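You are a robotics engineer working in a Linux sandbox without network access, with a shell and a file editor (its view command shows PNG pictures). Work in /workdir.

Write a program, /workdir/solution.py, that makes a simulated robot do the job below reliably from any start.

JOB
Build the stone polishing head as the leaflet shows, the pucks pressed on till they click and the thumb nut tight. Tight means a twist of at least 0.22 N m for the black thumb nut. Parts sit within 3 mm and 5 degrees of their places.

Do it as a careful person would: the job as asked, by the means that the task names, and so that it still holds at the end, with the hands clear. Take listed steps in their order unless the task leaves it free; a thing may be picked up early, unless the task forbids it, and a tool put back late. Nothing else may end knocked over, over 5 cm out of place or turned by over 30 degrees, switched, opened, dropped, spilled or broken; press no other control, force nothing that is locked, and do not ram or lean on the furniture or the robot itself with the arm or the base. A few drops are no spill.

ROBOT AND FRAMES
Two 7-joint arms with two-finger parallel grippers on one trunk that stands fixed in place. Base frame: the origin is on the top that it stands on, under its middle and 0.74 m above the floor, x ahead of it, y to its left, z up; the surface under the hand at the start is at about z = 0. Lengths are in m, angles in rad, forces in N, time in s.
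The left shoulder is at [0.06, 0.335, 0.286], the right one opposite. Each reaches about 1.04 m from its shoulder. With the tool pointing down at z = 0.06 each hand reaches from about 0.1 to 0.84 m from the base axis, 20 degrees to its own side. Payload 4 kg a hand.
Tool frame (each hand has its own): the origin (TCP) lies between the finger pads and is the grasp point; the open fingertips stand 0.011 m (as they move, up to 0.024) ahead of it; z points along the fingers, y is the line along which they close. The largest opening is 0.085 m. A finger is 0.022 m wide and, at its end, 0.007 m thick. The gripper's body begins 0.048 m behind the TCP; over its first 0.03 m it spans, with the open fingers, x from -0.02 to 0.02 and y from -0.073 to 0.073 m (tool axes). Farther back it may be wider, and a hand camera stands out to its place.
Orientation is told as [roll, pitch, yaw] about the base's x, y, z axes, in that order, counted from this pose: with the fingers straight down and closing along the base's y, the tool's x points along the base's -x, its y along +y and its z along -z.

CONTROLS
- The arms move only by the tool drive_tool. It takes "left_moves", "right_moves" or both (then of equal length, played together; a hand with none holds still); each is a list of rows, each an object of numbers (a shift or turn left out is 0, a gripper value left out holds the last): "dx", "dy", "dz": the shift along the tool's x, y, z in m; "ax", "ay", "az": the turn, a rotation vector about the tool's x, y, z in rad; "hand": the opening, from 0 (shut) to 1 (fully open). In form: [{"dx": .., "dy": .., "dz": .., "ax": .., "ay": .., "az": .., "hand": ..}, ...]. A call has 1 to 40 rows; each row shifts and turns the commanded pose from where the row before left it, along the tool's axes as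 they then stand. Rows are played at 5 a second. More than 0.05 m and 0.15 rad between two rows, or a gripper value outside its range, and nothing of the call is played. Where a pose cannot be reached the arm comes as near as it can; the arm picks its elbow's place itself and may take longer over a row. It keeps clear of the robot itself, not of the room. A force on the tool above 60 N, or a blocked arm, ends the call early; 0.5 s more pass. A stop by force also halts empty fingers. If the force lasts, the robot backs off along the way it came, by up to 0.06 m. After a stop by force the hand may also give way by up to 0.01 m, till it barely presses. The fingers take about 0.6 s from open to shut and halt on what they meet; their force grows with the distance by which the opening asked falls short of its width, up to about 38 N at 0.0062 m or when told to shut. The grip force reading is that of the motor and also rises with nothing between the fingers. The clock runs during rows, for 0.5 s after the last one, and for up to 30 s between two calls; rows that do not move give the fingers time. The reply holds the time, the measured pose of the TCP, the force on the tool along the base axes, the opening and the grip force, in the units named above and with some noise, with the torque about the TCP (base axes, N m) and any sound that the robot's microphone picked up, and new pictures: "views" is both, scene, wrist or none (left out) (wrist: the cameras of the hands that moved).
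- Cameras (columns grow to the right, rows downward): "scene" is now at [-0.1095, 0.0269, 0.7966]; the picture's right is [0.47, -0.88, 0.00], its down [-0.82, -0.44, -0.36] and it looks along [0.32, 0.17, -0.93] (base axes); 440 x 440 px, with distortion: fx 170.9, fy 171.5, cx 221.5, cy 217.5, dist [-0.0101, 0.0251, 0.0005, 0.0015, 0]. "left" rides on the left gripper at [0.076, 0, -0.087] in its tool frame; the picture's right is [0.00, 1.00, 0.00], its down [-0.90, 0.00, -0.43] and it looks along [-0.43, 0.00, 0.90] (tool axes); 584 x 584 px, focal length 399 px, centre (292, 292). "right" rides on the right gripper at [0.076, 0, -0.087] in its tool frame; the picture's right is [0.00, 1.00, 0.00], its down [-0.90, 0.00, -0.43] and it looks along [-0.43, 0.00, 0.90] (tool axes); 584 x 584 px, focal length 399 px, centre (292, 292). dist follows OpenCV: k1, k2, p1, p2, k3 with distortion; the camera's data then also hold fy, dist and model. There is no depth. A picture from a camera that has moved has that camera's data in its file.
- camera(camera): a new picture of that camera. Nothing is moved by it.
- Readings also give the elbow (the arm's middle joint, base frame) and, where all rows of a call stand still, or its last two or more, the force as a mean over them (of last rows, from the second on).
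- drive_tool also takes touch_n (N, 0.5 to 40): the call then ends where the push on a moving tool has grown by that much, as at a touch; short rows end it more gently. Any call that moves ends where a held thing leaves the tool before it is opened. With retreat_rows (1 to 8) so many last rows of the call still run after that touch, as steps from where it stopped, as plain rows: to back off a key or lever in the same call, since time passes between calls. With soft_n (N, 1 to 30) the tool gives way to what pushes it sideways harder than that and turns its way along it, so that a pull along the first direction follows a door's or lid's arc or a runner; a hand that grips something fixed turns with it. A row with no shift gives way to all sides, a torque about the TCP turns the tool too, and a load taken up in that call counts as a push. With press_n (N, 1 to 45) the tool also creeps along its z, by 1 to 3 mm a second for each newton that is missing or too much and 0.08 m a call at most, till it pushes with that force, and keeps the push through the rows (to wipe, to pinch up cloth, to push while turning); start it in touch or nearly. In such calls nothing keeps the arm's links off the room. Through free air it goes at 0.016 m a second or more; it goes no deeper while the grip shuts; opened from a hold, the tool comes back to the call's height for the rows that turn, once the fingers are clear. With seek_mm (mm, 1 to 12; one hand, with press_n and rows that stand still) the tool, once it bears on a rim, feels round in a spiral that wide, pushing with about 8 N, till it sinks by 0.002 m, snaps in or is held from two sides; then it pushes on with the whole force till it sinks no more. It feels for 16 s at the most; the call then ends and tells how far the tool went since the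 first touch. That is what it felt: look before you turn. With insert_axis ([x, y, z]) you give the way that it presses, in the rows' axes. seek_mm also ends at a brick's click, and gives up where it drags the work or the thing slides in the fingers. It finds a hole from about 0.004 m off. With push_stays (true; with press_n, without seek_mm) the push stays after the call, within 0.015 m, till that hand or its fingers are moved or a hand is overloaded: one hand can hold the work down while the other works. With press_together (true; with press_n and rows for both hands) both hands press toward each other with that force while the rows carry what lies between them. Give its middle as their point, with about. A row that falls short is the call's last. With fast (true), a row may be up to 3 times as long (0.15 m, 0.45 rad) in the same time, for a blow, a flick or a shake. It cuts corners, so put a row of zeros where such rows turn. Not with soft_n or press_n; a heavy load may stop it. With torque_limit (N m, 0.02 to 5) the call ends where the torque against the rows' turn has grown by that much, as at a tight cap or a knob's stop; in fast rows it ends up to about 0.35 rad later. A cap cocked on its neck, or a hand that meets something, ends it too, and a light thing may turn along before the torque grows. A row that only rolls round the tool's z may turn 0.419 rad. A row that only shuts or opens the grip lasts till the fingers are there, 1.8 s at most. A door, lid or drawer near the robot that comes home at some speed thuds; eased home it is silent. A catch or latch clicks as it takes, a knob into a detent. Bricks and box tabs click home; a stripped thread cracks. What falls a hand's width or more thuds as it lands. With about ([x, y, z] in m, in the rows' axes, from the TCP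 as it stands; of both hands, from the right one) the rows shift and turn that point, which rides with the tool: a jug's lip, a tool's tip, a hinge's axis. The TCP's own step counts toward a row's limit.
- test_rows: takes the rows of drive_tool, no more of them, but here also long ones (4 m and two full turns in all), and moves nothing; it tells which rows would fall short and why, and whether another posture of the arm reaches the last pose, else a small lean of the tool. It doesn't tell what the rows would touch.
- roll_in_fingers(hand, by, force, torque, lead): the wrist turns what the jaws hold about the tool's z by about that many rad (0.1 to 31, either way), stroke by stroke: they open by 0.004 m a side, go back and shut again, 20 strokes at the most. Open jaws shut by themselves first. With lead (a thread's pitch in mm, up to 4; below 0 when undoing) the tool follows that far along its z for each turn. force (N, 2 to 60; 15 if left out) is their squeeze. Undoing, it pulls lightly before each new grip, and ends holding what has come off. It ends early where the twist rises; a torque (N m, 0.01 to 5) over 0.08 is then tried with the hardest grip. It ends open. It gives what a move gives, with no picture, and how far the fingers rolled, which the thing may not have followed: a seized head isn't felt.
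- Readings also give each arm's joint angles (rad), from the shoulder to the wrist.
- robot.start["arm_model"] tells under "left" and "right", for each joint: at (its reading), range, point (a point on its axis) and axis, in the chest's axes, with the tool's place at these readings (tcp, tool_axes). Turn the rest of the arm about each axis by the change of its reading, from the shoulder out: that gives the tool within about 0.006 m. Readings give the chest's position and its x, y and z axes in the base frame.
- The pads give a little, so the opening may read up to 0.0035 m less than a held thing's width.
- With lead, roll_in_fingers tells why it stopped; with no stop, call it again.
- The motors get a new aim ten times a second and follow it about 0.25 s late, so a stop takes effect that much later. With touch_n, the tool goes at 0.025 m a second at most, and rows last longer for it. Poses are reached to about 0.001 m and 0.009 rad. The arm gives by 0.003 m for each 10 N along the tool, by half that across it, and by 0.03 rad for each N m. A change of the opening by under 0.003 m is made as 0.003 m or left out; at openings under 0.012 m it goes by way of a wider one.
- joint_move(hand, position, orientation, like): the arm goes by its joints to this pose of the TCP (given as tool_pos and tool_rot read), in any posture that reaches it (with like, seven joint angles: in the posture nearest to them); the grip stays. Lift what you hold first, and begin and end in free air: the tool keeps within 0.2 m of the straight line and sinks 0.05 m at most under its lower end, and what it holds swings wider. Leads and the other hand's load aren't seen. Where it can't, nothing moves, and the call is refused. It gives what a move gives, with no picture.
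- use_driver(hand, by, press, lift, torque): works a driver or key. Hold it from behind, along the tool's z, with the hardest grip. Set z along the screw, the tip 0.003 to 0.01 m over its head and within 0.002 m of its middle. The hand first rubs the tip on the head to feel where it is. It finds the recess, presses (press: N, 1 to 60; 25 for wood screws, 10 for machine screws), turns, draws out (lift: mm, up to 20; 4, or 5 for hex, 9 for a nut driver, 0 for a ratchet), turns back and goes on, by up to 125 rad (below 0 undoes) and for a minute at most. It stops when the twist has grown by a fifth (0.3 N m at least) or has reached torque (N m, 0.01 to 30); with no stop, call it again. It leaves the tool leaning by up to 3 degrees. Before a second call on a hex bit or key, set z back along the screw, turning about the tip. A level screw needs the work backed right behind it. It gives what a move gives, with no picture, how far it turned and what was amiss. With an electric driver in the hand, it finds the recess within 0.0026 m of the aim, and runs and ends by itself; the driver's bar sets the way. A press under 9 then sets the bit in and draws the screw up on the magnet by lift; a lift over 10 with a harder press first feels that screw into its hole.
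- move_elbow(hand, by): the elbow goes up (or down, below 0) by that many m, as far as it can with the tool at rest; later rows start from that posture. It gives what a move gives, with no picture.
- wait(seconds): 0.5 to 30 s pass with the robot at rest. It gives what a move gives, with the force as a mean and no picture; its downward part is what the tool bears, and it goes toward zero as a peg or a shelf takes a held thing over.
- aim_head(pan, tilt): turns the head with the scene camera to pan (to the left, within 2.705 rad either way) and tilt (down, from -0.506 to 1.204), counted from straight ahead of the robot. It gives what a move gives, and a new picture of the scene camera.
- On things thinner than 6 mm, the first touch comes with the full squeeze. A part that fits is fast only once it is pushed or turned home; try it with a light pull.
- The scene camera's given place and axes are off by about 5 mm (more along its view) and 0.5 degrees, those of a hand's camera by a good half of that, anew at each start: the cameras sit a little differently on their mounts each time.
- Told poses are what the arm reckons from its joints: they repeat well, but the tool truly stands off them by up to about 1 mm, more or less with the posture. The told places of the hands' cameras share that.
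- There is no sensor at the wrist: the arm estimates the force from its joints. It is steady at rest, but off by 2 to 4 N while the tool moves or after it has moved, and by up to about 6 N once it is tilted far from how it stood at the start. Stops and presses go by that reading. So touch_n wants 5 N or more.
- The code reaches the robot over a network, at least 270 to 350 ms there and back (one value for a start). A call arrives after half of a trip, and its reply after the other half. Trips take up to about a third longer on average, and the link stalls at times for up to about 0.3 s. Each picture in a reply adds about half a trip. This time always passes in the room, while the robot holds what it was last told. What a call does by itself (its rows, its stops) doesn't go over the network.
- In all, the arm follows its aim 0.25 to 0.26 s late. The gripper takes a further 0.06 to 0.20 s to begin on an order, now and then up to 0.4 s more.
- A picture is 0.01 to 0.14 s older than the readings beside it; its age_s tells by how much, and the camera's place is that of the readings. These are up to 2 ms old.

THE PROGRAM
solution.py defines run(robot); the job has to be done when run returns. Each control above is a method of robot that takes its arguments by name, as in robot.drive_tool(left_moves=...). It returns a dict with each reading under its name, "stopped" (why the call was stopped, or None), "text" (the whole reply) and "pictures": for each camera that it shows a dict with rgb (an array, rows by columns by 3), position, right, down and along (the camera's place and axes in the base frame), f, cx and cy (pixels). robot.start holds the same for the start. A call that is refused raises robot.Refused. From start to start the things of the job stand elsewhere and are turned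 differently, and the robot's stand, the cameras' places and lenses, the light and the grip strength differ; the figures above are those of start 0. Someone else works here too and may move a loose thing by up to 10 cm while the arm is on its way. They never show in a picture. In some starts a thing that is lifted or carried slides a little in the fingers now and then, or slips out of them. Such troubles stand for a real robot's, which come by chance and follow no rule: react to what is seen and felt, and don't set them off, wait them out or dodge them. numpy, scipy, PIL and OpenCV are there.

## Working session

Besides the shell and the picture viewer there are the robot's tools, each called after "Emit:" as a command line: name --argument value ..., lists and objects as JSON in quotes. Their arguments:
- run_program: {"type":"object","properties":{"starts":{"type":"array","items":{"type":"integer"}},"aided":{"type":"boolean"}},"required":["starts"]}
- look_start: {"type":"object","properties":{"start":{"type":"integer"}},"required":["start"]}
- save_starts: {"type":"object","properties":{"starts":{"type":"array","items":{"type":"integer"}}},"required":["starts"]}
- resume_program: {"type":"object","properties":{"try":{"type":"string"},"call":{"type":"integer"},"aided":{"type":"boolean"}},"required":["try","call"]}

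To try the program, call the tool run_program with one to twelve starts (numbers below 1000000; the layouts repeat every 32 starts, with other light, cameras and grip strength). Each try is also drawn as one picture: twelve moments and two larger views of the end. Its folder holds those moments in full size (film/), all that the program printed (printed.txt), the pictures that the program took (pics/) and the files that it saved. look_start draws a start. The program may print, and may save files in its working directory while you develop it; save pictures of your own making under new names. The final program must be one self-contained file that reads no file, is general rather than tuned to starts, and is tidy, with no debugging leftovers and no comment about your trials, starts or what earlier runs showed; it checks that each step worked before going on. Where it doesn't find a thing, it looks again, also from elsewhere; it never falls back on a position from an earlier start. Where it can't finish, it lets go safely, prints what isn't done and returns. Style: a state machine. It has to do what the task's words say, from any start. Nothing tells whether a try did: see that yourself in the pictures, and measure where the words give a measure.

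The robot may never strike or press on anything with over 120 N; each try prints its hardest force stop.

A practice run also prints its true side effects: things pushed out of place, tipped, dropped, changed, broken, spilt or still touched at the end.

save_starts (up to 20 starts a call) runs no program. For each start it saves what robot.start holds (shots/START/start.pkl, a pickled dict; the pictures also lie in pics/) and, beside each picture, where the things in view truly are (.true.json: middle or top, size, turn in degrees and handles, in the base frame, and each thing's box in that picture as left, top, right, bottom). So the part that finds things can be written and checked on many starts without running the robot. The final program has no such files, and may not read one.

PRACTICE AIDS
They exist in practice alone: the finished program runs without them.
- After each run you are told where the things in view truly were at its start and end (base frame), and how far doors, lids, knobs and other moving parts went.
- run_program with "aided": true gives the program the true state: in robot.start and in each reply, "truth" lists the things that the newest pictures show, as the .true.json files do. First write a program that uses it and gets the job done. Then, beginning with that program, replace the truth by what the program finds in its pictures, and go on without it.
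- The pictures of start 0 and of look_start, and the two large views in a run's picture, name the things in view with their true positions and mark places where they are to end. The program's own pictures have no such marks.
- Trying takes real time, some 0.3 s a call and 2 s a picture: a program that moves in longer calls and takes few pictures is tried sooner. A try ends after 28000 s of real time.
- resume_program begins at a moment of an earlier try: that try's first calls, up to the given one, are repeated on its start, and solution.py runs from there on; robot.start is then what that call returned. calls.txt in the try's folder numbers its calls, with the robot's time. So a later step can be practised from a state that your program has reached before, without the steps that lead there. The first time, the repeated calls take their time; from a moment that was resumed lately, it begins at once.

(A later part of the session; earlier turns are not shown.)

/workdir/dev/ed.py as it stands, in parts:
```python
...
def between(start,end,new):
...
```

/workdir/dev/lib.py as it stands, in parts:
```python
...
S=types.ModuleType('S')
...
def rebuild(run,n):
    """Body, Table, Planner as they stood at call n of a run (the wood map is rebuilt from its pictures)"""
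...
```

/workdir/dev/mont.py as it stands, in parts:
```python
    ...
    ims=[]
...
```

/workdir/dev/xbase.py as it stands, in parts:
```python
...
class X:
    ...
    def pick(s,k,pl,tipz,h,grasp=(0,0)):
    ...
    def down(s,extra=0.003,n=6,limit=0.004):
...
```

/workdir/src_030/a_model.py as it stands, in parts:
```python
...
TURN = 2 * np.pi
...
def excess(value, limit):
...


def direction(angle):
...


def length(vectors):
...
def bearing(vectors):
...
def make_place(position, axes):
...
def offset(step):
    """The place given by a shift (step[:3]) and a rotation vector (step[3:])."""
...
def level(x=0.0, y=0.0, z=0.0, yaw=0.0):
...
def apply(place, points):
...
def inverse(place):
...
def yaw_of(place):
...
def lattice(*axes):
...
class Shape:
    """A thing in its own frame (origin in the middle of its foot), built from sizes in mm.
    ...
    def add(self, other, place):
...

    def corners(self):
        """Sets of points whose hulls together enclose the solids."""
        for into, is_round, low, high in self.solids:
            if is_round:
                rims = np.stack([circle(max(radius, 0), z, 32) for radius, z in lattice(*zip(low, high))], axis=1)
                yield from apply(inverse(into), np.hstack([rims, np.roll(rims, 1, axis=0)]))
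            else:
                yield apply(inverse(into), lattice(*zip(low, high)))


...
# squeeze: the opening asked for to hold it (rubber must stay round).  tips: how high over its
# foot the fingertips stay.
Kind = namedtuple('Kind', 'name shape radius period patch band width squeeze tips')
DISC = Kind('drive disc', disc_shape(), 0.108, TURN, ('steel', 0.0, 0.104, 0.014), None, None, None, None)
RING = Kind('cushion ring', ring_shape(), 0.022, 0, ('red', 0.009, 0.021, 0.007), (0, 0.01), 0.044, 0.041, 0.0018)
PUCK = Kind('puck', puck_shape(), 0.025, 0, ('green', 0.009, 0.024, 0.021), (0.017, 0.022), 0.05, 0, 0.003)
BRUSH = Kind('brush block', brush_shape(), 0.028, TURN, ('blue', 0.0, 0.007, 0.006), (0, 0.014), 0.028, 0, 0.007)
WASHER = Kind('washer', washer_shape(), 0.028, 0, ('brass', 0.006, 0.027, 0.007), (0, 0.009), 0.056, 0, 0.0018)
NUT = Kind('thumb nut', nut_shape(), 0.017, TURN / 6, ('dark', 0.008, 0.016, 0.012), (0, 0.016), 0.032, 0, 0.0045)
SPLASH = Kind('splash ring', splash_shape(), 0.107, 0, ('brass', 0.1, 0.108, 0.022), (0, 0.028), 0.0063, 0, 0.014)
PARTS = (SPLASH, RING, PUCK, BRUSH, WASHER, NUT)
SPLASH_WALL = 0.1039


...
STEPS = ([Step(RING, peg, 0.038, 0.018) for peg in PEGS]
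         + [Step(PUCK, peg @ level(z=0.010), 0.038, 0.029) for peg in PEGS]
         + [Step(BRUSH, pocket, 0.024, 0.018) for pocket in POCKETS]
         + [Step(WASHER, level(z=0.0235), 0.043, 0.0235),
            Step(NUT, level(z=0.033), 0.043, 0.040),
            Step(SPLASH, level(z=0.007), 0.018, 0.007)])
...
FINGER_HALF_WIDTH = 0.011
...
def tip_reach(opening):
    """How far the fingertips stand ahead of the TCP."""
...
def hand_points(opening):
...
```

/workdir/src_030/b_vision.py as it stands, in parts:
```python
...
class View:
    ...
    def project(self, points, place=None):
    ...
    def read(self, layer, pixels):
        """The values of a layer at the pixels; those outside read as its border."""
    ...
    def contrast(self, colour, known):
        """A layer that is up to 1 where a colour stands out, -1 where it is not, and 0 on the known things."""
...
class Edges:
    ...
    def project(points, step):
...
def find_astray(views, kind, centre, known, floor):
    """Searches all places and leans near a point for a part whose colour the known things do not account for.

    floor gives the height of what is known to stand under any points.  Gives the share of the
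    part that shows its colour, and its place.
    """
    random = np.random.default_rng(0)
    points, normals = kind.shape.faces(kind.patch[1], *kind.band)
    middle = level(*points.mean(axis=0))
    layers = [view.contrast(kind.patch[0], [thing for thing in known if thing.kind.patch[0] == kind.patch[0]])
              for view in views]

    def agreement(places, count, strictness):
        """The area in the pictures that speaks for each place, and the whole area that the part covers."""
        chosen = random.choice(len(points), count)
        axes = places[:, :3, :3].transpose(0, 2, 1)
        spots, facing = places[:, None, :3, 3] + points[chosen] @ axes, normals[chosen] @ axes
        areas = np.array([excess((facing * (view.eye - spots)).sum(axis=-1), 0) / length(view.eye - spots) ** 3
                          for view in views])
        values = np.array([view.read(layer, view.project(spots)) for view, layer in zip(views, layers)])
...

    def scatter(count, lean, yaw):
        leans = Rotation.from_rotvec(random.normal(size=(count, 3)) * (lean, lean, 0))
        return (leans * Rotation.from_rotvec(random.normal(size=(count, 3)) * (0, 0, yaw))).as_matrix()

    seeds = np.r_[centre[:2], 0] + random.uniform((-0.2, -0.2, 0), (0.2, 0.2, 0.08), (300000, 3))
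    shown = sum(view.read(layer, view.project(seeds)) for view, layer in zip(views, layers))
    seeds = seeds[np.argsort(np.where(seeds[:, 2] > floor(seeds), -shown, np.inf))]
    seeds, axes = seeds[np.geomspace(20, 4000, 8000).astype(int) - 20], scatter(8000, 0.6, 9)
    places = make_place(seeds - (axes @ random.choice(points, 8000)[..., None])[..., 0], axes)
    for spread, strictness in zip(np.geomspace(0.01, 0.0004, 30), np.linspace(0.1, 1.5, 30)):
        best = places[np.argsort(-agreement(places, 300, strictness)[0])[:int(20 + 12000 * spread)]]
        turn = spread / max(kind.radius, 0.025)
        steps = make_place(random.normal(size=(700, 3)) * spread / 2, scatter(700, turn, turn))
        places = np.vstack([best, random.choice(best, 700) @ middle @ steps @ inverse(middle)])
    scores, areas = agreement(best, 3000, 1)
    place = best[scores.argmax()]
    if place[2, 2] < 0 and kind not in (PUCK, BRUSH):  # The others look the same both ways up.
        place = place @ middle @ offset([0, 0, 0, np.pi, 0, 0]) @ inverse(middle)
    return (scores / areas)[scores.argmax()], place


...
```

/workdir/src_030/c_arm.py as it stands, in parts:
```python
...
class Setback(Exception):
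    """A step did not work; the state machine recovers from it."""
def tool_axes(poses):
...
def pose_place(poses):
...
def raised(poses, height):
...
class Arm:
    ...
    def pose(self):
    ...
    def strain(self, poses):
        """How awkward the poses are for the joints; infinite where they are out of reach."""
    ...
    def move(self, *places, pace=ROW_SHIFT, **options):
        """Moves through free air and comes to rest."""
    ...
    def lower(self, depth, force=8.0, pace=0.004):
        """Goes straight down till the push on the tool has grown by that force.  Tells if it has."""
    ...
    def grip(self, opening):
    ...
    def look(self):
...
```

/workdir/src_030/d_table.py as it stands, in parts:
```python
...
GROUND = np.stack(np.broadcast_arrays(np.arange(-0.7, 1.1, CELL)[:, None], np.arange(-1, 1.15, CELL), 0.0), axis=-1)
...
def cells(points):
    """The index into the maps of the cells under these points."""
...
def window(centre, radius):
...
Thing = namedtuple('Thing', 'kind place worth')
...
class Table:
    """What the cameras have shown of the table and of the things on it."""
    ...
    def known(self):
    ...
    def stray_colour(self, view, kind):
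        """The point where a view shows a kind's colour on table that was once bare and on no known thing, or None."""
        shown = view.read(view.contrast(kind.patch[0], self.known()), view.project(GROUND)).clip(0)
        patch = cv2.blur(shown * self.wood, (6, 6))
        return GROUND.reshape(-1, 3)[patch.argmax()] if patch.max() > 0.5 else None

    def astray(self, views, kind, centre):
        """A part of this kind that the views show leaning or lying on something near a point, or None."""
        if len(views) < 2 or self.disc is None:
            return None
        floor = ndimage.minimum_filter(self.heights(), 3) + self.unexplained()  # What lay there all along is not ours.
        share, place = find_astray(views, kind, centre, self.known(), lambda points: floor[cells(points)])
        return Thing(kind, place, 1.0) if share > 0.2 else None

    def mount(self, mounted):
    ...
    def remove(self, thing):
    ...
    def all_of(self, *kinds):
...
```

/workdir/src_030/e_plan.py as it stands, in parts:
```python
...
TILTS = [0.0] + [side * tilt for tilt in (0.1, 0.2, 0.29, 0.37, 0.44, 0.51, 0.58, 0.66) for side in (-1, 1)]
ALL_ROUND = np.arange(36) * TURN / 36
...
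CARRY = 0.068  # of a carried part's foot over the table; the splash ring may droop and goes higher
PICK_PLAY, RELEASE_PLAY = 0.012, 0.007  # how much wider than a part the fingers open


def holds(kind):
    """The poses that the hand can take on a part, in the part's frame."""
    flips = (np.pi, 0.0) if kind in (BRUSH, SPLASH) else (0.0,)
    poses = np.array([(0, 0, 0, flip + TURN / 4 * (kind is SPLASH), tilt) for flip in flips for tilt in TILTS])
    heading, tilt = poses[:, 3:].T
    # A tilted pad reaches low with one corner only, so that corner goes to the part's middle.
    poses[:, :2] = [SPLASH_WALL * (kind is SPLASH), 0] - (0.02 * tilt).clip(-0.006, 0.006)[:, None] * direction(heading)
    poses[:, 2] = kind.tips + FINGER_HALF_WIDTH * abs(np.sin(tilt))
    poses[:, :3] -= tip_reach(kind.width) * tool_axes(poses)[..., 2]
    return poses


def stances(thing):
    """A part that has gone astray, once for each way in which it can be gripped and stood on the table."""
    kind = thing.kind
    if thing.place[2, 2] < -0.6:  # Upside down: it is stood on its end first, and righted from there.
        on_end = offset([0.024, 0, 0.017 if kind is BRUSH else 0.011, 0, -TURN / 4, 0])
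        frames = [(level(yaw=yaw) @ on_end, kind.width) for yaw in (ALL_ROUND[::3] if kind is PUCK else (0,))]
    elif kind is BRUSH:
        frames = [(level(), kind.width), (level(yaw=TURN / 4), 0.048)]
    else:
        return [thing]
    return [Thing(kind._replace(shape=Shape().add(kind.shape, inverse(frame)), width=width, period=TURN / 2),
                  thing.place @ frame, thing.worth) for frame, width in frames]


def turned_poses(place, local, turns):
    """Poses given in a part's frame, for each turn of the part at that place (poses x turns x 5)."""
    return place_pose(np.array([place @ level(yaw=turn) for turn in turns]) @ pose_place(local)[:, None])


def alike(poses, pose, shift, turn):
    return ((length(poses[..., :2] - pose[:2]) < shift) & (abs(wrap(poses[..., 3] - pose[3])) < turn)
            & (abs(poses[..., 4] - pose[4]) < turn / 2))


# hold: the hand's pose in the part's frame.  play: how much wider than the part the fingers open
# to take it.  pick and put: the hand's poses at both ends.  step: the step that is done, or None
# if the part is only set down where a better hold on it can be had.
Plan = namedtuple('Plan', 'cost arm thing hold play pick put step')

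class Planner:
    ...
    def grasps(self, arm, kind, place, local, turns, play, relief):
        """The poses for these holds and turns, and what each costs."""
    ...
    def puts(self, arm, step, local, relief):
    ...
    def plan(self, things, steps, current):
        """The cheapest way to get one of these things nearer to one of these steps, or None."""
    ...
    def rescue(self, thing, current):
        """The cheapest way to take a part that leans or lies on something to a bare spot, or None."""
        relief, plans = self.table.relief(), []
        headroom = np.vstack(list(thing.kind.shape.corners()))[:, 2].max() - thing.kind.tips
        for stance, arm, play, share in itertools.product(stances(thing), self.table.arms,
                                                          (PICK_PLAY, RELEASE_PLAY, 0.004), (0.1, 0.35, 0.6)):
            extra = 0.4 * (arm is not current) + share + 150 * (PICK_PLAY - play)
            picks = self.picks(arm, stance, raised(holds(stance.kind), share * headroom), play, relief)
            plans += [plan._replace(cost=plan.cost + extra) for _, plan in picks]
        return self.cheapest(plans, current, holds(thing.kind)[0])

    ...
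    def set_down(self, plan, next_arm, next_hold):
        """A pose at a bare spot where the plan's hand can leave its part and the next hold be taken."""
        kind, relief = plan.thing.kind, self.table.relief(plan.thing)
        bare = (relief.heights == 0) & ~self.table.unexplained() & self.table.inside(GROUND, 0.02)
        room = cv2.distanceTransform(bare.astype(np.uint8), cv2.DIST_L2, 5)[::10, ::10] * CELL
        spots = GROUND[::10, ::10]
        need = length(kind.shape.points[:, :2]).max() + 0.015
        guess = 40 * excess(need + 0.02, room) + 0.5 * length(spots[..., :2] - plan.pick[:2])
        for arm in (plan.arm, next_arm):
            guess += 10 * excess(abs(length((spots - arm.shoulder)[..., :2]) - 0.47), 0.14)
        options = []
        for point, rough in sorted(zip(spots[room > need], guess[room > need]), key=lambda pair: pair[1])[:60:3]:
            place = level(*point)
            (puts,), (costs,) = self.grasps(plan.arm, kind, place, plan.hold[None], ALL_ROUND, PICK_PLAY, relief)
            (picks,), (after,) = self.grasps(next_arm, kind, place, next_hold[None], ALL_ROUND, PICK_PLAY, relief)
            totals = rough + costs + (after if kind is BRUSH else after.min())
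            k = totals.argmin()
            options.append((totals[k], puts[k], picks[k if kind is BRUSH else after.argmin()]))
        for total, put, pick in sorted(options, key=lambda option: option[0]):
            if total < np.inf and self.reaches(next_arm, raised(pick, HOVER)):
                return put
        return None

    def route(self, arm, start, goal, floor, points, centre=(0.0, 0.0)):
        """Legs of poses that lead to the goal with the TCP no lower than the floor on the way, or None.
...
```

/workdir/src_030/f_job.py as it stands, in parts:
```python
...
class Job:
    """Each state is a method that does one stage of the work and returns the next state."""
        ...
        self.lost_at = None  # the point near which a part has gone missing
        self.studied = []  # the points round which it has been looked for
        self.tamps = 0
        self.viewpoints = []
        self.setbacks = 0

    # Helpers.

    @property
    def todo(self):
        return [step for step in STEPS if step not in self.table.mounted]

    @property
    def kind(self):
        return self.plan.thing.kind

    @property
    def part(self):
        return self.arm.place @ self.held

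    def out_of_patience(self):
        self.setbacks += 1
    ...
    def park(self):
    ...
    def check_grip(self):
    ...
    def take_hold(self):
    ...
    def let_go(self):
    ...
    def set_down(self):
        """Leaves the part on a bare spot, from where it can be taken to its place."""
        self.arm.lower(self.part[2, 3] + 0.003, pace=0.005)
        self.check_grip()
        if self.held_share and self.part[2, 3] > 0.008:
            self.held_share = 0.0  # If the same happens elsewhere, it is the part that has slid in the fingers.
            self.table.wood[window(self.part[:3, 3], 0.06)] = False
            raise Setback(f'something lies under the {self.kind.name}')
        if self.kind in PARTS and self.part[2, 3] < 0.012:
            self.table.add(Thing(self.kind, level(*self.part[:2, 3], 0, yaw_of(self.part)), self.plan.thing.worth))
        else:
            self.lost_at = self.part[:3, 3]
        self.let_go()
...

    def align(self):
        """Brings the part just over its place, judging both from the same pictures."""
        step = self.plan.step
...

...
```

View /workdir/dev/m.png

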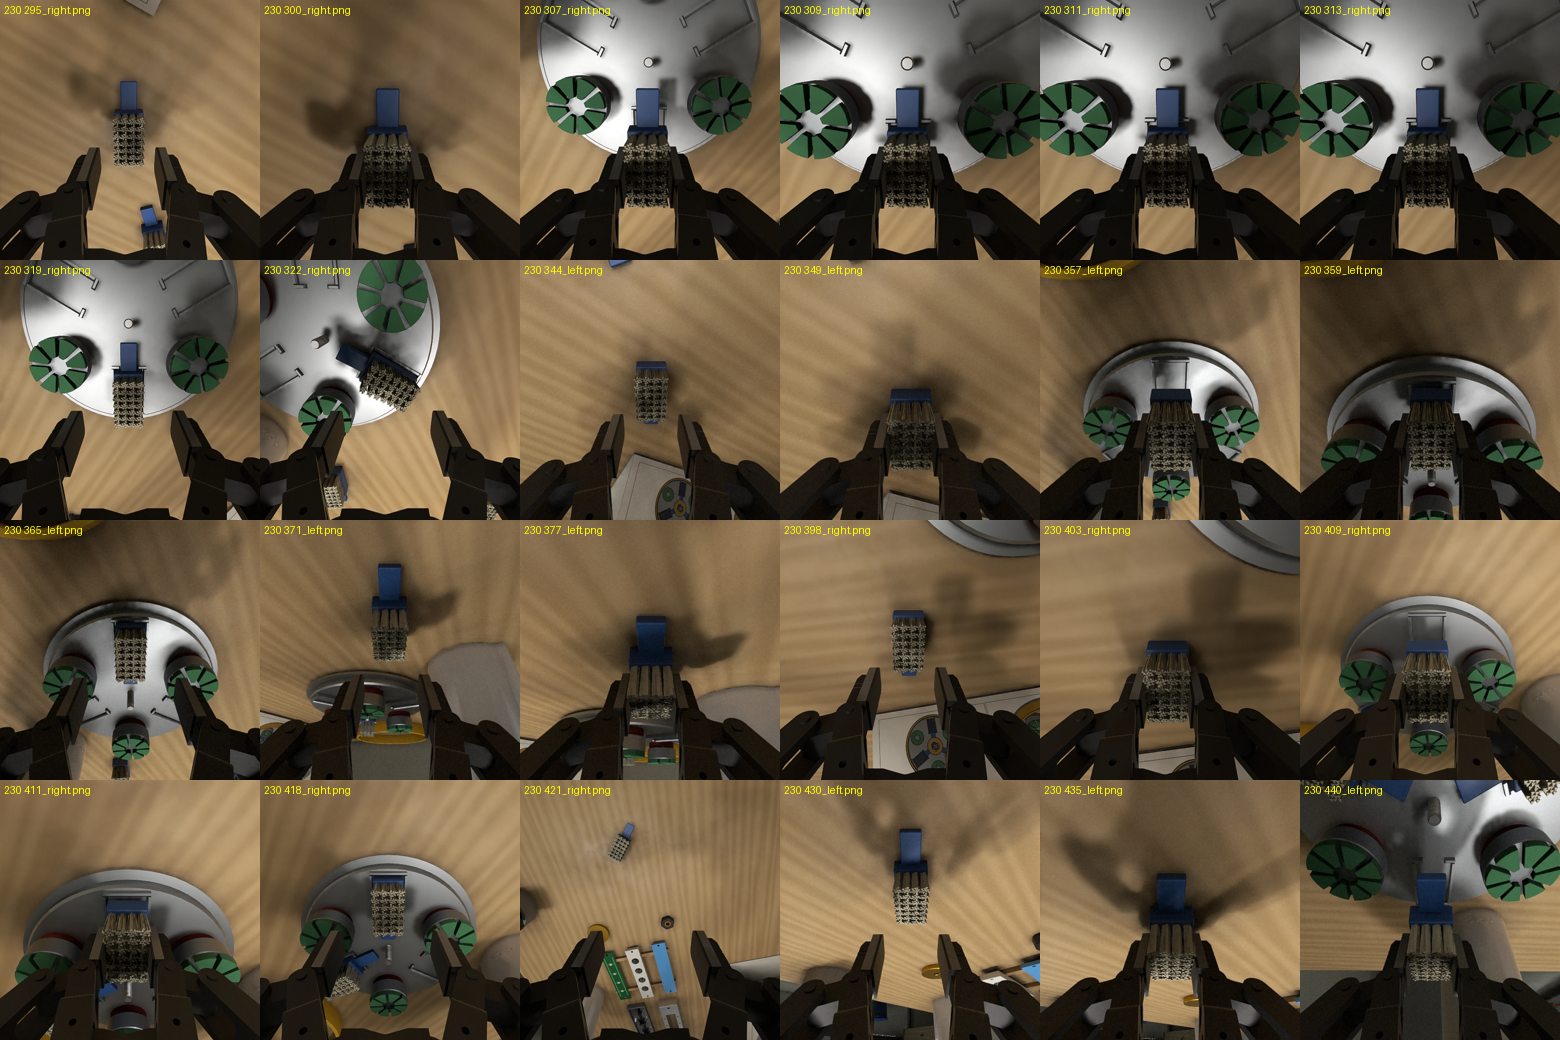

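```bash
cd /workdir && cat dev/ed.py; python3 - <<'E'
import re
def sub(f,a,b):
    p='src/'+f; s=open(p).read(); assert s.count(a)==1,(f,a,s.count(a)); open(p,'w').write(s.replace(a,b))
sub('a_model.py',"""SPLASH_WALL = 0.1039
""","""PUCK_BACK = PUCK._replace(patch=('steel', 0.009, 0.024, 0.0), band=(-0.001, 0.0005))
SPLASH_WALL = 0.1039


def looks(kind):
    \"\"\"The ways in which a fallen part may show itself; an upturned puck hides its green.\"\"\"
    return (PUCK, PUCK_BACK) if kind is PUCK else (kind,)
""")
sub('b_vision.py',"""    layers = [view.contrast(kind.patch[0], [thing for thing in known if thing.kind.patch[0] == kind.patch[0]])
              for view in views]
""","""    known = [thing for thing in known if kind.patch[0] in (thing.kind.patch[0], 'steel')]
    layers = [view.contrast(kind.patch[0], known) for view in views]
""")
sub('b_vision.py',"""    seeds, axes = seeds[np.geomspace(20, 4000, 8000).astype(int) - 20], scatter(8000, 0.6, 9)
    places = make_place(seeds - (axes @ random.choice(points, 8000)[..., None])[..., 0], axes)
""","""    seeds, axes = seeds[np.geomspace(20, 4000, 12000).astype(int) - 20], scatter(12000, 0.6, 9)
    axes[::3] *= (1, -1, -1)  # These begin upside down.
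    places = make_place(seeds - (axes @ random.choice(points, 12000)[..., None])[..., 0], axes)
""")
sub('b_vision.py',"kind not in (PUCK, BRUSH):  # The others","kind not in (PUCK, PUCK_BACK, BRUSH):  # The others")
sub('d_table.py',"""        shown = view.read(view.contrast(kind.patch[0], self.known()), view.project(GROUND)).clip(0)
""","""        layer = np.max([view.contrast(look.patch[0], self.known()) for look in looks(kind)], axis=0)
        shown = view.read(layer, view.project(GROUND)).clip(0)
""")
sub('d_table.py',"""        share, place = find_astray(views, kind, centre, self.known(), lambda points: floor[cells(points)])
        return Thing(kind, place, 1.0) if share > 0.2 else None
""","""        for look in looks(kind):
            share, place = find_astray(views, look, centre, self.known(), lambda points: floor[cells(points)])
            if share > 0.2:
                return Thing(kind, place, 1.0)
        return None
""")
E
cat > dev/flipper.py <<'E'
def _flipped(t): return t._replace(place=t.place@offset([0,0,0.022 if t.kind is PUCK else 0.034,np.pi,0,0]))
_K=[PUCK]; _FAKE=[0]
Job.todo=property(lambda s:[x for x in STEPS if x.kind is _K[0]])
_astray=Table.astray; _fa=find_astray
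def find_astray(views,kind,*a):
    r=_fa(views,kind,*a); print('   look',kind.patch[0],'%.2f'%r[0],'tilt %.0f'%np.degrees(np.arccos(r[1][2,2])),apply(r[1],np.array([-0.0135*(kind is BRUSH),0,0.017 if kind is BRUSH else 0.011])).round(3),end=';'); return r
def astray(self,views,kind,centre):
    t=_astray(self,views,kind,centre)
    T=[x for _,_,c in SPY._log[-1:] for x in (c['truth']['things'] if isinstance(c.get('truth'),dict) else c.get('truth') or []) if kind.name.split()[0] in x['name'] and x['tilt']>3]
    print(' true',[(np.round(x['centre'],3).tolist(),x['tilt']) for x in T])
    if t and _FAKE[0]: _FAKE[0]=0; t=_flipped(t)
    return t
Table.astray=astray
def _drive(job,state,*until):
    while state is not None:
        try: state=state()
        except (Setback,ValueError) as e: print(f'  {state.__name__}: {e}'); state=job.recover
        if state is not None and state.__name__=='salvage': print('   plan',job.plan.arm.name,'c%.1f'%job.plan.cost,'pick',job.plan.pick.round(3),'put',job.plan.put.round(3))
        if state is not None and state.__name__ in until: break
    return state
MOST_SETBACKS=6
def _plain_run(robot):
    job=Job(robot); _drive(job,job.survey,'choose')
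    for kind in (PUCK,BRUSH):
        _K[0]=kind; job.setbacks=0; job.studied=[]; job.viewpoints=[]; job.lost_at=None
        if _drive(job,job.choose,'approach') is None: continue
        thing=job.plan.thing; job.table.remove(thing); job.table.wood[window(thing.place[:3,3],0.07)]=True
        print(kind.name,'stand it',len(SPY._log)); job.plan=job.planner.rescue(_flipped(thing),job.arm)
        if job.plan is None: print('NO PLAN'); continue
        _drive(job,job.salvage,'choose'); _FAKE[0]=1; print(' upturn it',len(SPY._log))
        if _drive(job,job.choose,'salvage','approach')!=job.salvage: print('NOT FOUND ON END'); _FAKE[0]=0; continue
        _drive(job,job.salvage,'choose')
        if job.lost_at is None: thing=job.table.things[-1]; job.table.remove(thing); job.lost_at=thing.place[:3,3]
        job.setbacks=0; job.studied=[]; print(' right it',len(SPY._log))
        r=_drive(job,job.choose,'approach'); print(' ->',r and r.__name__,len(job.table.all_of(kind)),'known')
    job.park()
E
python3 dev/build.py harness flipper
```

```text
import glob
def sub(old,new,count=1):
    hits=[f for f in glob.glob('/workdir/src/*.py') if old in open(f).read()]
    assert len(hits)==1,(hits,old[:80]); t=open(hits[0]).read(); assert count!=1 or t.count(old)==1,('many',old[:80])
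    open(hits[0],'w').write(t.replace(old,new))
def between(start,end,new):
    hits=[f for f in glob.glob('/workdir/src/*.py') if start in open(f).read()]
    assert len(hits)==1,(hits,start); t=open(hits[0]).read(); a=t.index(start); b=t.index(end,a+len(start)) if end else len(t)
    open(hits[0],'w').write(t[:a]+new+t[b:])
2087 lines
```

Emit:
run_program --starts '[10,4,17]' --aided true

```text
start 10: the program ran to its end; ended at 205 s after 67 calls; force stops 0; side effects: none; picture: runs/032_start10/film.png
truly, at the start (base frame, m): drive disc middle [0.291, 0.55, 0.022], turned -18.0 degrees; red cushion ring middle [0.082, 0.525, 0.005], turned -6.0 degrees; red cushion ring middle [0.29, 0.155, 0.005], turned -86.0 degrees; red cushion ring middle [0.429, 0.23, 0.005], turned -177.0 degrees; blue brush block middle [0.316, 0.334, 0.017], turned 104.0 degrees; blue brush block middle [0.389, 0.326, 0.017], turned -80.0 degrees; blue brush block middle [0.133, 0.237, 0.017], turned -34.0 degrees; brass clamp washer middle [0.332, 0.079, 0.005], turned 4.0 degrees; yellow splash ring middle [0.348, 0.85, 0.014], turned 108.0 degrees; green polishing puck middle [0.224, 0.328, 0.011], turned -180.0 degrees; green polishing puck middle [0.305, 0.225, 0.011], turned -3.0 degrees; green polishing puck middle [0.169, 0.091, 0.011], turned 99.0 degrees; black thumb nut middle [0.15, 0.158, 0.008], turned 169.0 degrees; polishing head leaflet middle [0.557, 0.479, 0.133], turned -90.0 degrees; blue lens middle [0.314, -0.125, 0.013], turned -90.0 degrees; white reflector middle [0.242, -0.125, 0.015], turned -90.0 degrees
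truly, at the end (base frame, m): drive disc middle [0.291, 0.55, 0.022], turned -18.0 degrees; red cushion ring middle [0.29, 0.155, 0.005], turned -86.0 degrees; red cushion ring middle [0.429, 0.23, 0.005], turned -177.0 degrees; blue brush block middle [0.316, 0.334, 0.017], turned 104.0 degrees; blue brush block middle [0.6, 0.125, 0.037], turned 70.0 degrees; blue brush block middle [0.133, 0.237, 0.017], turned -34.0 degrees; brass clamp washer middle [0.332, 0.079, 0.005], turned 4.0 degrees; yellow splash ring middle [0.348, 0.85, 0.014], turned 108.0 degrees; green polishing puck middle [0.224, 0.328, 0.011], turned -180.0 degrees; green polishing puck middle [0.305, 0.225, 0.011], turned -3.0 degrees; green polishing puck middle [0.169, 0.091, 0.011], turned 99.0 degrees; black thumb nut middle [0.15, 0.158, 0.008], turned 169.0 degrees
puck stand it 37
NO PLAN
brush block stand it 37
 upturn it 53
   look blue 0.18 tilt 86 [0.607 0.144 0.042]; true [([0.6, 0.125, 0.037], 92)]
NOT FOUND ON END
calls 68 pics 24 cpu 50

start 4: the program ran to its end; ended at 137 s after 37 calls; force stops 0; side effects: none; picture: runs/032_start4/film.png
truly, at the start (base frame, m): drive disc middle [0.335, 0.373, 0.022], turned 98.0 degrees; red cushion ring middle [0.153, -0.036, 0.005], turned -126.0 degrees; red cushion ring middle [0.045, 0.149, 0.005], turned -92.0 degrees; red cushion ring middle [0.119, 0.117, 0.005], turned 126.0 degrees; blue brush block middle [0.358, 0.196, 0.017], turned 127.0 degrees; blue brush block middle [0.226, 0.114, 0.017], turned -74.0 degrees; blue brush block middle [0.485, -0.059, 0.017], turned 119.0 degrees; brass clamp washer middle [0.253, -0.036, 0.005], turned 143.0 degrees; yellow splash ring middle [0.332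, 0.625, 0.014], turned 93.0 degrees; green polishing puck middle [0.156, 0.3, 0.011], turned -24.0 degrees; green polishing puck middle [0.433, 0.095, 0.011], turned -108.0 degrees; green polishing puck middle [0.334, 0.102, 0.011], turned -167.0 degrees; black thumb nut middle [0.4, -0.003, 0.008], turned -66.0 degrees; polishing head leaflet middle [0.622, 0.222, 0.133], turned -78.0 degrees; blue lens middle [0.364, -0.325, 0.013], turned -90.0 degrees; white reflector middle [0.292, -0.325, 0.015], turned -90.0 degrees
truly, at the end (base frame, m): drive disc middle [0.335, 0.373, 0.022], turned 98.0 degrees; red cushion ring middle [0.153, -0.036, 0.005], turned -126.0 degrees; red cushion ring middle [0.045, 0.149, 0.005], turned -92.0 degrees; red cushion ring middle [0.119, 0.117, 0.005], turned 126.0 degrees; blue brush block middle [0.358, 0.196, 0.017], turned 127.0 degrees; blue brush block middle [0.226, 0.114, 0.017], turned -74.0 degrees; blue brush block middle [0.485, -0.059, 0.017], turned 119.0 degrees; brass clamp washer middle [0.253, -0.036, 0.005], turned 143.0 degrees; yellow splash ring middle [0.332, 0.625, 0.014], turned 93.0 degrees; green polishing puck middle [0.156, 0.3, 0.011], turned -24.0 degrees; green polishing puck middle [0.433, 0.095, 0.011], turned -108.0 degrees; green polishing puck middle [0.334, 0.102, 0.011], turned -167.0 degrees; black thumb nut middle [0.4, -0.003, 0.008], turned -66.0 degrees
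puck stand it 36
NO PLAN
brush block stand it 36
NO PLAN
calls 38 pics 20 cpu 44

start 17: the program ran to its end; ended at 205 s after 71 calls; force stops 0; side effects: none; picture: runs/032_start17/film.png
truly, at the start (base frame, m): drive disc middle [0.263, 0.545, 0.022], turned 1.0 degrees; red cushion ring middle [0.245, 0.177, 0.005], turned 33.0 degrees; red cushion ring middle [0.143, 0.068, 0.005], turned 163.0 degrees; red cushion ring middle [0.556, 0.122, 0.005], turned -141.0 degrees; blue brush block middle [0.28, 0.381, 0.017], turned -21.0 degrees; blue brush block middle [0.206, 0.33, 0.017], turned -96.0 degrees; blue brush block middle [0.398, 0.228, 0.017], turned 64.0 degrees; brass clamp washer middle [0.468, 0.357, 0.005], turned 25.0 degrees; yellow splash ring middle [0.361, 0.806, 0.014], turned -162.0 degrees; green polishing puck middle [0.517, 0.272, 0.011], turned 0.0 degrees; green polishing puck middle [0.377, 0.331, 0.011], turned -102.0 degrees; green polishing puck middle [0.297, 0.06, 0.011], turned -59.0 degrees; black thumb nut middle [0.407, 0.028, 0.008], turned 24.0 degrees; polishing head leaflet middle [0.661, 0.538, 0.133], turned -98.0 degrees; blue lens middle [0.364, -0.125, 0.013], turned -90.0 degrees; white reflector middle [0.292, -0.125, 0.015], turned -90.0 degrees
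truly, at the end (base frame, m): drive disc middle [0.263, 0.545, 0.022], turned 1.0 degrees; red cushion ring middle [0.245, 0.177, 0.005], turned 33.0 degrees; red cushion ring middle [0.143, 0.068, 0.005], turned 163.0 degrees; red cushion ring middle [0.556, 0.122, 0.005], turned -141.0 degrees; blue brush block middle [0.28, 0.381, 0.017], turned -21.0 degrees; blue brush block middle [0.206, 0.33, 0.017], turned -96.0 degrees; blue brush block middle [0.6, 0.25, 0.037], turned 90.0 degrees; brass clamp washer middle [0.468, 0.357, 0.005], turned 25.0 degrees; yellow splash ring middle [0.361, 0.806, 0.014], turned -162.0 degrees; green polishing puck middle [0.517, 0.272, 0.011], turned 0.0 degrees; green polishing puck middle [0.377, 0.331, 0.011], turned -102.0 degrees; green polishing puck middle [0.297, 0.06, 0.011], turned -59.0 degrees; black thumb nut middle [0.407, 0.028, 0.008], turned 24.0 degrees
puck stand it 37
NO PLAN
brush block stand it 37
 upturn it 58
   look blue 0.36 tilt 87 [0.599 0.246 0.041]; true [([0.6, 0.25, 0.037], 92)]
NOT FOUND ON END
calls 72 pics 24 cpu 42
```

```bash
cd /workdir/dev && cat > t_roll0.py <<'E'
from lib import *
b,tb,P,d=rebuild('32:10',36)
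a=b.arms[0]; print(a.shoulder)
for A,B in ((-0.95,0.62),(-0.87,0.70),(-1.03,0.54)):
  print(A,B)
  for D in np.arange(0.3,0.7,0.03):
    best=[]
    for h in np.arange(-18,18)*S.TURN/36:
        t=np.linspace(A,B,9); poses=np.c_[np.tile(a.shoulder[:2]+[D,0],(9,1)),np.full(9,0.011),np.full(9,h),t]
        poses[:,:3]-=0.021*S.tool_axes(poses)[...,2]
        best.append(max(a.strain(poses).max(),a.strain(S.raised(poses,0.068)).max()))
    best=np.array(best); print('%.2f'%D,''.join('.' if not np.isfinite(x) else str(min(int(x*4),9)) for x in best))
  pts=S.hand_points(0.057)
  for t in (A,B):
    p=np.array([0,0,0.003+0.011*abs(np.sin(t)),0,t]); p[:3]-=0.021*S.tool_axes(p)[:,2]; w=S.apply(S.pose_place(p),pts); far=abs(w[:,0])>0.04
    print('  lowest of the body',w[far][w[far,2].argmin()], 'reach below 5cm',w[w[:,2]<0.05,0].min().round(3),w[w[:,2]<0.05,0].max().round(3))
E
python3 t_roll0.py
```

```text
[0.0601 0.33   0.2859]
-0.95 0.62
0.30 ....................................
0.33 ....................................
0.36 ....................................
0.39 ....................................
0.42 ....................................
0.45 ......5556.................6555.....
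0.48 ......44557...............75544.....
0.51 ......444567.............765444.....
0.54 .......34457.............75443......
0.57 .......434468...........864434......
0.60 ........33457...........75433.......
0.63 .........234.............432........
0.66 .........42...............24........
0.69 ....................................
  lowest of the body [-0.0402 -0.0305  0.0161] reach below 5cm -0.148 0.005
  lowest of the body [0.138  0.03   0.0374] reach below 5cm -0.008 0.138
-0.87 0.7
0.30 ....................................
0.33 ....................................
0.36 ....................................
0.39 ....................................
0.42 ....................................
0.45 ......5556.................6555.....
0.48 ......44556...............65544.....
0.51 ......444457.............754444.....
0.54 ......4334568...........8654334.....
0.57 .......333457...........754333......
0.60 ........2234.............4322.......
0.63 ........422...............224.......
0.66 .........3.................3........
0.69 ....................................
  lowest of the body [-0.1098  0.03    0.0255] reach below 5cm -0.127 0.006
  lowest of the body [0.1398 0.03   0.027 ] reach below 5cm -0.008 0.159
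-1.03 0.54
0.30 ....................................
0.33 ....................................
0.36 ....................................
0.39 ....................................
0.42 ....................................
0.45 ......556...................655.....
0.48 ......4556.................6554.....
0.51 ......54456...............65445.....
0.54 .......44567.............76544......
0.57 .......53456.............65435......
0.60 ........43467...........76434.......
0.63 .........335.............533........
0.66 .........52...............25........
0.69 ....................................
  lowest of the body [-0.1106  0.03    0.0089] reach below 5cm -0.15 0.005
  lowest of the body [ 0.0431 -0.023   0.0416] reach below 5cm -0.009 0.135
```

```bash
cd /workdir/dev && python3 - <<'E'
from ed import *
sub("""# foot the fingertips stay.
Kind = namedtuple('Kind', 'name shape radius period patch band width squeeze tips')
""","""# foot the fingertips stay.  roll: for a part that has fallen over, the height of its middle now
# and after each of the quarter turns that bring it upright.
Kind = namedtuple('Kind', 'name shape radius period patch band width squeeze tips roll', defaults=[()])
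""")
sub("""    def corners(self):
""","""    @property
    def height(self):
        return np.vstack(list(self.corners()))[:, 2].max()

    def corners(self):
""")
between("def holds(kind):","def turned_poses(",'''def holds(kind):
    """The poses that the hand can take on a part, in the part's frame."""
    if kind.roll:
        return np.vstack([rolling_holds(kind, heading, TILTS) for heading in (0, np.pi)])
    flips = (np.pi, 0.0) if kind in (BRUSH, SPLASH) else (0.0,)
    poses = np.array([(0, 0, 0, flip + TURN / 4 * (kind is SPLASH), tilt) for flip in flips for tilt in TILTS])
    heading, tilt = poses[:, 3:].T
    # A tilted pad reaches low with one corner only, so that corner goes to the part's middle.
    poses[:, :2] = [SPLASH_WALL * (kind is SPLASH), 0] - (0.02 * tilt).clip(-0.006, 0.006)[:, None] * direction(heading)
    poses[:, 2] = kind.tips + FINGER_HALF_WIDTH * abs(np.sin(tilt))
    poses[:, :3] -= tip_reach(kind.width) * tool_axes(poses)[..., 2]
    return poses


def rolling_holds(kind, heading, tilts):
    """Holds over the middle of a fallen part that keep clear of its underside and of the next one, at -x."""
    poses = lattice((0,), (0,), (0,), (heading,), tilts)
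    along = tool_axes(poses)[..., 2]
    least = [-kind.roll[1], -1, 0] + kind.tips + FINGER_HALF_WIDTH * abs(along[:, ::-1])
    poses[:, :3] = np.maximum([0, 0, kind.roll[0]] + FINGER_HALF_WIDTH * along, least) - tip_reach(kind.width) * along
    return poses


def quarter_turns(count):
    return offset([0, 0, 0, 0, -count * TURN / 4, 0])


def stances(thing):
    """A part that has gone astray, once for each way in which it can be gripped and stood on the table."""
    kind, found = thing.kind, []
    if kind is SPLASH:
        return [thing]
    if kind is BRUSH:  # It is gripped across, or along its base and well clear of the tongue.
        sections = [(0, 0.024, kind)] + [(yaw, 0.014, kind._replace(width=0.048, tips=0.009)) for yaw in ALL_ROUND[9::18]]
    else:
        sections = [(bearing(-thing.place[2, :2]) + yaw, kind.radius, kind) for yaw in ALL_ROUND[::3]]
        found.append(thing)
    for (yaw, side, gripped), turns in itertools.product(sections, range(kind is not BRUSH, 3)):
        roll = (kind.shape.height / 2, side, kind.shape.height / 2)[turns::-1]
        frame = level(z=roll[-1], yaw=yaw) @ quarter_turns(turns) @ level(z=-roll[0])
        gripped = gripped._replace(shape=Shape().add(kind.shape, inverse(frame)), period=TURN if turns else TURN / 2)
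        found.append(Thing(gripped._replace(roll=roll if turns else ()), thing.place @ frame, thing.worth))
    return [stance for stance in found if stance.place[2, 2] > 0.3 and
            (kind is BRUSH or not stance.kind.roll or abs(stance.place[2, 1]) < 0.2)]


''')
sub("""PICK_PLAY, RELEASE_PLAY = 0.012, 0.007  # how much wider than a part the fingers open
""","""PICK_PLAY, RELEASE_PLAY = 0.012, 0.007  # how much wider than a part the fingers open
ROLL_TILTS = 0.7 - np.linspace(0, TURN / 4, 13)  # of a hand that gives a part a quarter turn on the table
""")
sub("""        headroom = np.vstack(list(thing.kind.shape.corners()))[:, 2].max() - thing.kind.tips
""","""        headroom = thing.kind.shape.height - thing.kind.tips
""")
sub("""            extra = 0.4 * (arm is not current) + share + 150 * (PICK_PLAY - play)
""","""            extra = 0.4 * (arm is not current) + share + 150 * (PICK_PLAY - play) + 0.5 * len(stance.kind.roll)
""")
between('''        need = length(kind.shape.points[:, :2]).max() + 0.015
''','''        for total, put, pick in sorted(options''','''        need = length(kind.shape.points[:, :2]).max() + 0.015
        next_holds, spare, reach, leeway = next_hold[None], 0.02, 0.47, 0.14
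        if kind.roll:  # The same hand needs room there to swing round the part.
            next_arm, next_holds = plan.arm, rolling_holds(kind, plan.hold[3], ROLL_TILTS[::3])
            spare, reach, leeway = 0.06, 0.55, 0.06
        guess = 40 * excess(need + spare, room) + 0.5 * length(spots[..., :2] - plan.pick[:2])
        for arm in (plan.arm, next_arm):
            guess += 10 * excess(abs(length((spots - arm.shoulder)[..., :2]) - reach), leeway)
        options = []
        for point, rough in sorted(zip(spots[room > need], guess[room > need]), key=lambda pair: pair[1])[:60:3]:
            place = level(*point)
            (puts,), (costs,) = self.grasps(plan.arm, kind, place, plan.hold[None], ALL_ROUND, PICK_PLAY, relief)
            picks, after = self.grasps(next_arm, kind, place, next_holds, ALL_ROUND, PICK_PLAY, relief)
            after, tied = after.max(axis=0), kind is BRUSH or kind.roll
            totals = rough + costs + (after if tied else after.min())
            k = totals.argmin()
            options.append((totals[k], puts[k], picks[len(picks) // 2, k if tied else after.argmin()]))
''')
sub("""            raise Setback(f'something lies under the {self.kind.name}')
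""","""            raise Setback(f'something lies under the {self.kind.name}')
        if self.kind.roll:
            return self.turn_up
""")
sub('''    def align(self):
''','''    def turn_up(self):
        """Rolls a part that was set down on its side or back upright, with a new hold for each quarter turn."""
        arm, kind, heading = self.arm, self.kind, self.plan.hold[3]
        foot, self.held = level(*self.part[:2, 3], 0, yaw_of(self.part)), None
        self.lost_at = foot[:3, 3]
        while len(kind.roll) > 1:
            arm.grip(kind.width + RELEASE_PLAY)
            tilts = np.linspace(arm.pose[4], ROLL_TILTS[0 if heading == 0 else -1], 13)
            arm.move(*foot @ pose_place(rolling_holds(kind, heading, tilts)))
            self.take_hold()
            hand = inverse(foot @ level(z=kind.roll[0])) @ arm.place
            lifted = foot @ level(z=kind.shape.height / 2 + 0.02)
            arm.move(*[lifted @ quarter_turns(share) @ hand for share in np.linspace(0, 1, 13)])
            arm.lower(lifted[2, 3] - kind.roll[1] + 0.006, pace=0.003)
            self.check_grip()
            kind = kind._replace(roll=kind.roll[1:])
        self.let_go()
        return self.give_up if self.out_of_patience() else self.choose

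    def align(self):
''')
E
grep -n "lifted = " ../src/f_job.py
```

```text
378:            lifted = foot @ level(z=kind.shape.height / 2 + 0.02)
```

```bash
cd /workdir/dev && python3 - <<'E'
from ed import *
sub("lifted = foot @ level(z=kind.shape.height / 2 + 0.02)","lifted = foot @ level(z=length(kind.roll[:2]) + 0.008)")
E
cat > flipper.py <<'E'
def _flipped(t): return t._replace(place=t.place@offset([0,0,t.kind.shape.height,np.pi,0,0]))
_K=[PUCK]
Job.todo=property(lambda s:[x for x in STEPS if x.kind is _K[0]])
_astray=Table.astray; _fa=find_astray; _stances=stances; _ONLY=[None]
def stances(thing): return [s for s in _stances(thing) if _ONLY[0] in (None,s.kind.width)]
def find_astray(views,kind,*a):
    r=_fa(views,kind,*a); print('   look',kind.patch[0],'%.2f'%r[0],'tilt %.0f'%np.degrees(np.arccos(r[1][2,2])),apply(r[1],np.array([-0.0135*(kind is BRUSH),0,kind.shape.height/2])).round(3),end=';'); return r
def _true(kind):
    c=[c for _,_,c in SPY._log if c['pictures']][-1]
    return [(np.round(x['centre'],3).tolist(),x['tilt']) for x in (c['truth']['things'] if isinstance(c.get('truth'),dict) else c.get('truth') or []) if kind.name in x['name'] and x['tilt']>3]
def astray(self,views,kind,centre):
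    t=_astray(self,views,kind,centre); print(' true',_true(kind)); return t
Table.astray=astray
def _drive(job,state,*until):
    while state is not None:
        try: state=state()
        except (Setback,ValueError) as e: print(f'  {state.__name__}: {e}'); state=job.recover
        if state is not None and state.__name__=='salvage': print('   plan',job.plan.arm.name,'c%.1f'%job.plan.cost,job.kind.width,len(job.kind.roll),'tilt %.2f'%job.plan.pick[4],'put',job.plan.put[:2].round(3))
        if state is not None and state.__name__ in until: break
    return state
MOST_SETBACKS=6
SCEN=[(PUCK,2,None),(BRUSH,2,0.028),(BRUSH,1,0.048),(PUCK,1,None),(NUT,1,None),(BRUSH,1,0.028),(WASHER,1,None)]
def _plain_run(robot):
    job=Job(robot); _drive(job,job.survey,'choose')
    for kind,n,w in SCEN:
        _K[0]=kind; job.setbacks=0; job.studied=[]; job.viewpoints=[]; job.lost_at=None; print(kind.name,n,w,'@',len(SPY._log))
        if _drive(job,job.choose,'approach') is None: continue
        thing=job.plan.thing; job.table.remove(thing); job.table.wood[window(thing.place[:3,3],0.07)]=True
        _ONLY[0]=w; job.plan=p=job.planner.rescue(_flipped(thing),job.arm); _ONLY[0]=None
        if p is None: print('NO PLAN'); continue
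        job.plan=p._replace(thing=p.thing._replace(kind=p.thing.kind._replace(roll=p.thing.kind.roll[:n+1])))
        _drive(job,job.salvage,'choose'); job.setbacks=0
        r=_drive(job,job.choose,'approach'); print(' ->',r and r.__name__,len(job.table.all_of(kind)),'known; still tilted',_true(kind))
    job.park()
E
cat > t_roll1.py <<'E'
from lib import *
import time
for run,n in (('32:10',36),('32:4',35),('32:17',36)):
    b,tb,P,d=rebuild(run,n)
    for t in list(tb.all_of(S.PUCK,S.BRUSH)):
        tb.remove(t); tb.wood[S.window(t.place[:3,3],0.07)]=True; h=t.kind.shape.height
        for name,ang in (('flip',np.pi),('side',np.pi/2)):
            side=0.014 if t.kind is S.BRUSH else 0.025
            f=t._replace(place=t.place@S.level(z=h/2 if name=='flip' else side)@S.offset([0,0,0,ang,0,0])@S.level(z=-h/2))
            t0=time.time(); p=P.rescue(f,b.arms[0])
            print(run,t.kind.name,name,len(S.stances(f)),'NO PLAN' if p is None else f'{p.arm.name} c{p.cost:.1f} w{p.thing.kind.width} roll{len(p.thing.kind.roll)} play{p.play} tilt {p.pick[4]:.2f} put {p.put.round(2)}','%.0fs'%(time.time()-t0))
        tb.add(t)
E
python3 t_roll1.py
```

```text
Traceback (most recent call last):
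  File "/workdir/dev/t_roll1.py", line 10, in <module>
    t0=time.time(); p=P.rescue(f,b.arms[0])
                      ~~~~~~~~^^^^^^^^^^^^^
  File "/workdir/src/e_plan.py", line 131, in rescue
    picks = self.picks(arm, stance, raised(holds(stance.kind), share * headroom), play, relief)
                                           ~~~~~^^^^^^^^^^^^^
  File "/workdir/src/e_plan.py", line 16, in holds
    return np.vstack([rolling_holds(kind, heading, TILTS) for heading in (0, np.pi)])
                      ~~~~~~~~~~~~~^^^^^^^^^^^^^^^^^^^^^^
  File "/workdir/src/e_plan.py", line 31, in rolling_holds
    least = [-kind.roll[1], -1, 0] + kind.tips + FINGER_HALF_WIDTH * abs(along[:, ::-1])
            ~~~~~~~~~~~~~~~~~~~~~~~^~~~~~~~~~~
TypeError: can only concatenate list (not "float") to list
```

```bash
cd /workdir/dev && python3 - <<'E'
from ed import *
sub("least = [-kind.roll[1], -1, 0] + kind.tips + FINGER_HALF_WIDTH * abs(along[:, ::-1])","least = kind.tips + FINGER_HALF_WIDTH * abs(along[:, ::-1]) - [kind.roll[1], np.inf, 0]")
E
python3 t_roll1.py
```

```text
32:10 brush block flip 3 left c1.7 w0.048 roll3 play0.012 tilt 0.10 put [ 0.52 -0.01  0.03 -2.27  0.1 ] 2s
32:10 brush block side 1 left c1.2 w0.048 roll2 play0.012 tilt 0.10 put [0.58 0.03 0.03 1.05 0.1 ] 1s
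32:10 puck flip 12 left c1.7 w0.05 roll3 play0.012 tilt 0.10 put [0.55 0.   0.03 0.87 0.1 ] 3s
32:10 puck side 1 left c1.2 w0.05 roll2 play0.012 tilt 0.10 put [ 0.55 -0.02  0.04  0.87  0.1 ] 1s
32:10 brush block flip 3 left c1.6 w0.048 roll3 play0.012 tilt 0.00 put [ 0.58  0.01  0.03  1.05 -0.  ] 2s
32:10 brush block side 1 left c1.1 w0.048 roll2 play0.012 tilt 0.00 put [ 0.6   0.05  0.03  1.05 -0.  ] 1s
32:10 brush block flip 3 left c2.5 w0.028 roll3 play0.012 tilt 0.37 put [0.6  0.08 0.04 1.05 0.37] 1s
32:10 brush block side 1 right c2.1 w0.048 roll2 play0.012 tilt -0.20 put [ 0.49  0.1   0.04 -0.7  -0.2 ] 1s
32:10 puck flip 12 right c2.0 w0.05 roll3 play0.012 tilt -0.00 put [ 0.5   0.05  0.03 -0.7  -0.  ] 2s
32:10 puck side 1 right c1.5 w0.05 roll2 play0.012 tilt -0.00 put [ 0.5   0.1   0.04 -0.7  -0.  ] 1s
32:10 puck flip 12 left c1.7 w0.05 roll3 play0.012 tilt 0.10 put [0.58 0.03 0.03 1.05 0.1 ] 3s
32:10 puck side 1 left c1.2 w0.05 roll2 play0.012 tilt 0.10 put [ 0.5  -0.03  0.04 -2.27  0.1 ] 1s
32:4 brush block flip 3 left c1.6 w0.028 roll3 play0.012 tilt 0.00 put [ 0.47 -0.13  0.03  0.52 -0.  ] 2s
32:4 brush block side 1 left c1.2 w0.048 roll2 play0.012 tilt -0.00 put [ 0.45 -0.13  0.03 -2.27 -0.  ] 1s
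32:4 puck flip 12 left c3.0 w0.05 roll3 play0.012 tilt 0.51 put [ 0.37 -0.13  0.03 -2.62  0.51] 2s
32:4 puck side 1 NO PLAN 0s
32:4 brush block flip 3 left c1.7 w0.028 roll3 play0.012 tilt 0.10 put [ 0.37 -0.13  0.03 -2.62  0.1 ] 2s
32:4 brush block side 1 left c1.2 w0.048 roll2 play0.012 tilt 0.10 put [ 0.38 -0.12  0.03 -2.44  0.1 ] 1s
32:4 puck flip 12 left c1.6 w0.05 roll3 play0.012 tilt -0.00 put [ 0.37 -0.13  0.03 -2.62 -0.  ] 3s
32:4 puck side 1 left c1.2 w0.05 roll2 play0.012 tilt -0.00 put [ 0.37 -0.13  0.04 -2.62 -0.  ] 1s
32:4 puck flip 12 left c1.6 w0.05 roll3 play0.012 tilt -0.00 put [ 0.35 -0.13  0.03 -2.62 -0.  ] 3s
32:4 puck side 1 left c1.2 w0.05 roll2 play0.012 tilt -0.00 put [ 0.37 -0.13  0.04 -2.62 -0.  ] 1s
32:4 brush block flip 3 left c1.6 w0.028 roll3 play0.012 tilt 0.00 put [ 0.37 -0.13  0.03 -2.62 -0.  ] 2s
32:4 brush block side 1 left c1.2 w0.048 roll2 play0.012 tilt 0.10 put [ 0.37 -0.13  0.03 -2.62  0.1 ] 1s
32:17 brush block flip 3 right c2.2 w0.048 roll3 play0.012 tilt 0.10 put [ 0.48 -0.08  0.03 -1.4   0.1 ] 2s
32:17 brush block side 1 left c1.8 w0.048 roll2 play0.012 tilt 0.37 put [ 0.55 -0.03  0.04 -2.09  0.37] 1s
32:17 puck flip 12 left c1.6 w0.05 roll3 play0.012 tilt -0.00 put [ 0.57 -0.    0.03  0.87 -0.  ] 2s
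32:17 puck side 1 left c1.3 w0.05 roll2 play0.012 tilt 0.10 put [ 0.53 -0.05  0.04 -2.09  0.1 ] 1s
32:17 puck flip 12 left c1.6 w0.05 roll3 play0.012 tilt -0.00 put [ 0.55 -0.03  0.03 -2.09 -0.  ] 2s
32:17 puck side 1 left c1.3 w0.05 roll2 play0.012 tilt -0.00 put [ 0.55 -0.    0.04 -2.09 -0.  ] 1s
32:17 puck flip 12 left c1.6 w0.05 roll3 play0.012 tilt -0.00 put [ 0.5  -0.08  0.03  0.7  -0.  ] 3s
32:17 puck side 1 left c1.1 w0.05 roll2 play0.012 tilt -0.00 put [ 0.5  -0.07  0.04  0.7  -0.  ] 1s
32:17 brush block flip 3 left c1.7 w0.028 roll3 play0.012 tilt 0.10 put [ 0.55 -0.03  0.03 -2.09  0.1 ] 1s
32:17 brush block side 1 left c1.3 w0.048 roll2 play0.012 tilt 0.10 put [ 0.55 -0.02  0.03 -2.09  0.1 ] 1s
32:17 brush block flip 3 left c1.6 w0.048 roll3 play0.012 tilt 0.00 put [ 0.55 -0.03  0.03 -2.09 -0.  ] 2s
32:17 brush block side 1 left c1.1 w0.048 roll2 play0.012 tilt -0.00 put [ 0.55 -0.03  0.03 -2.09 -0.  ] 1s
```

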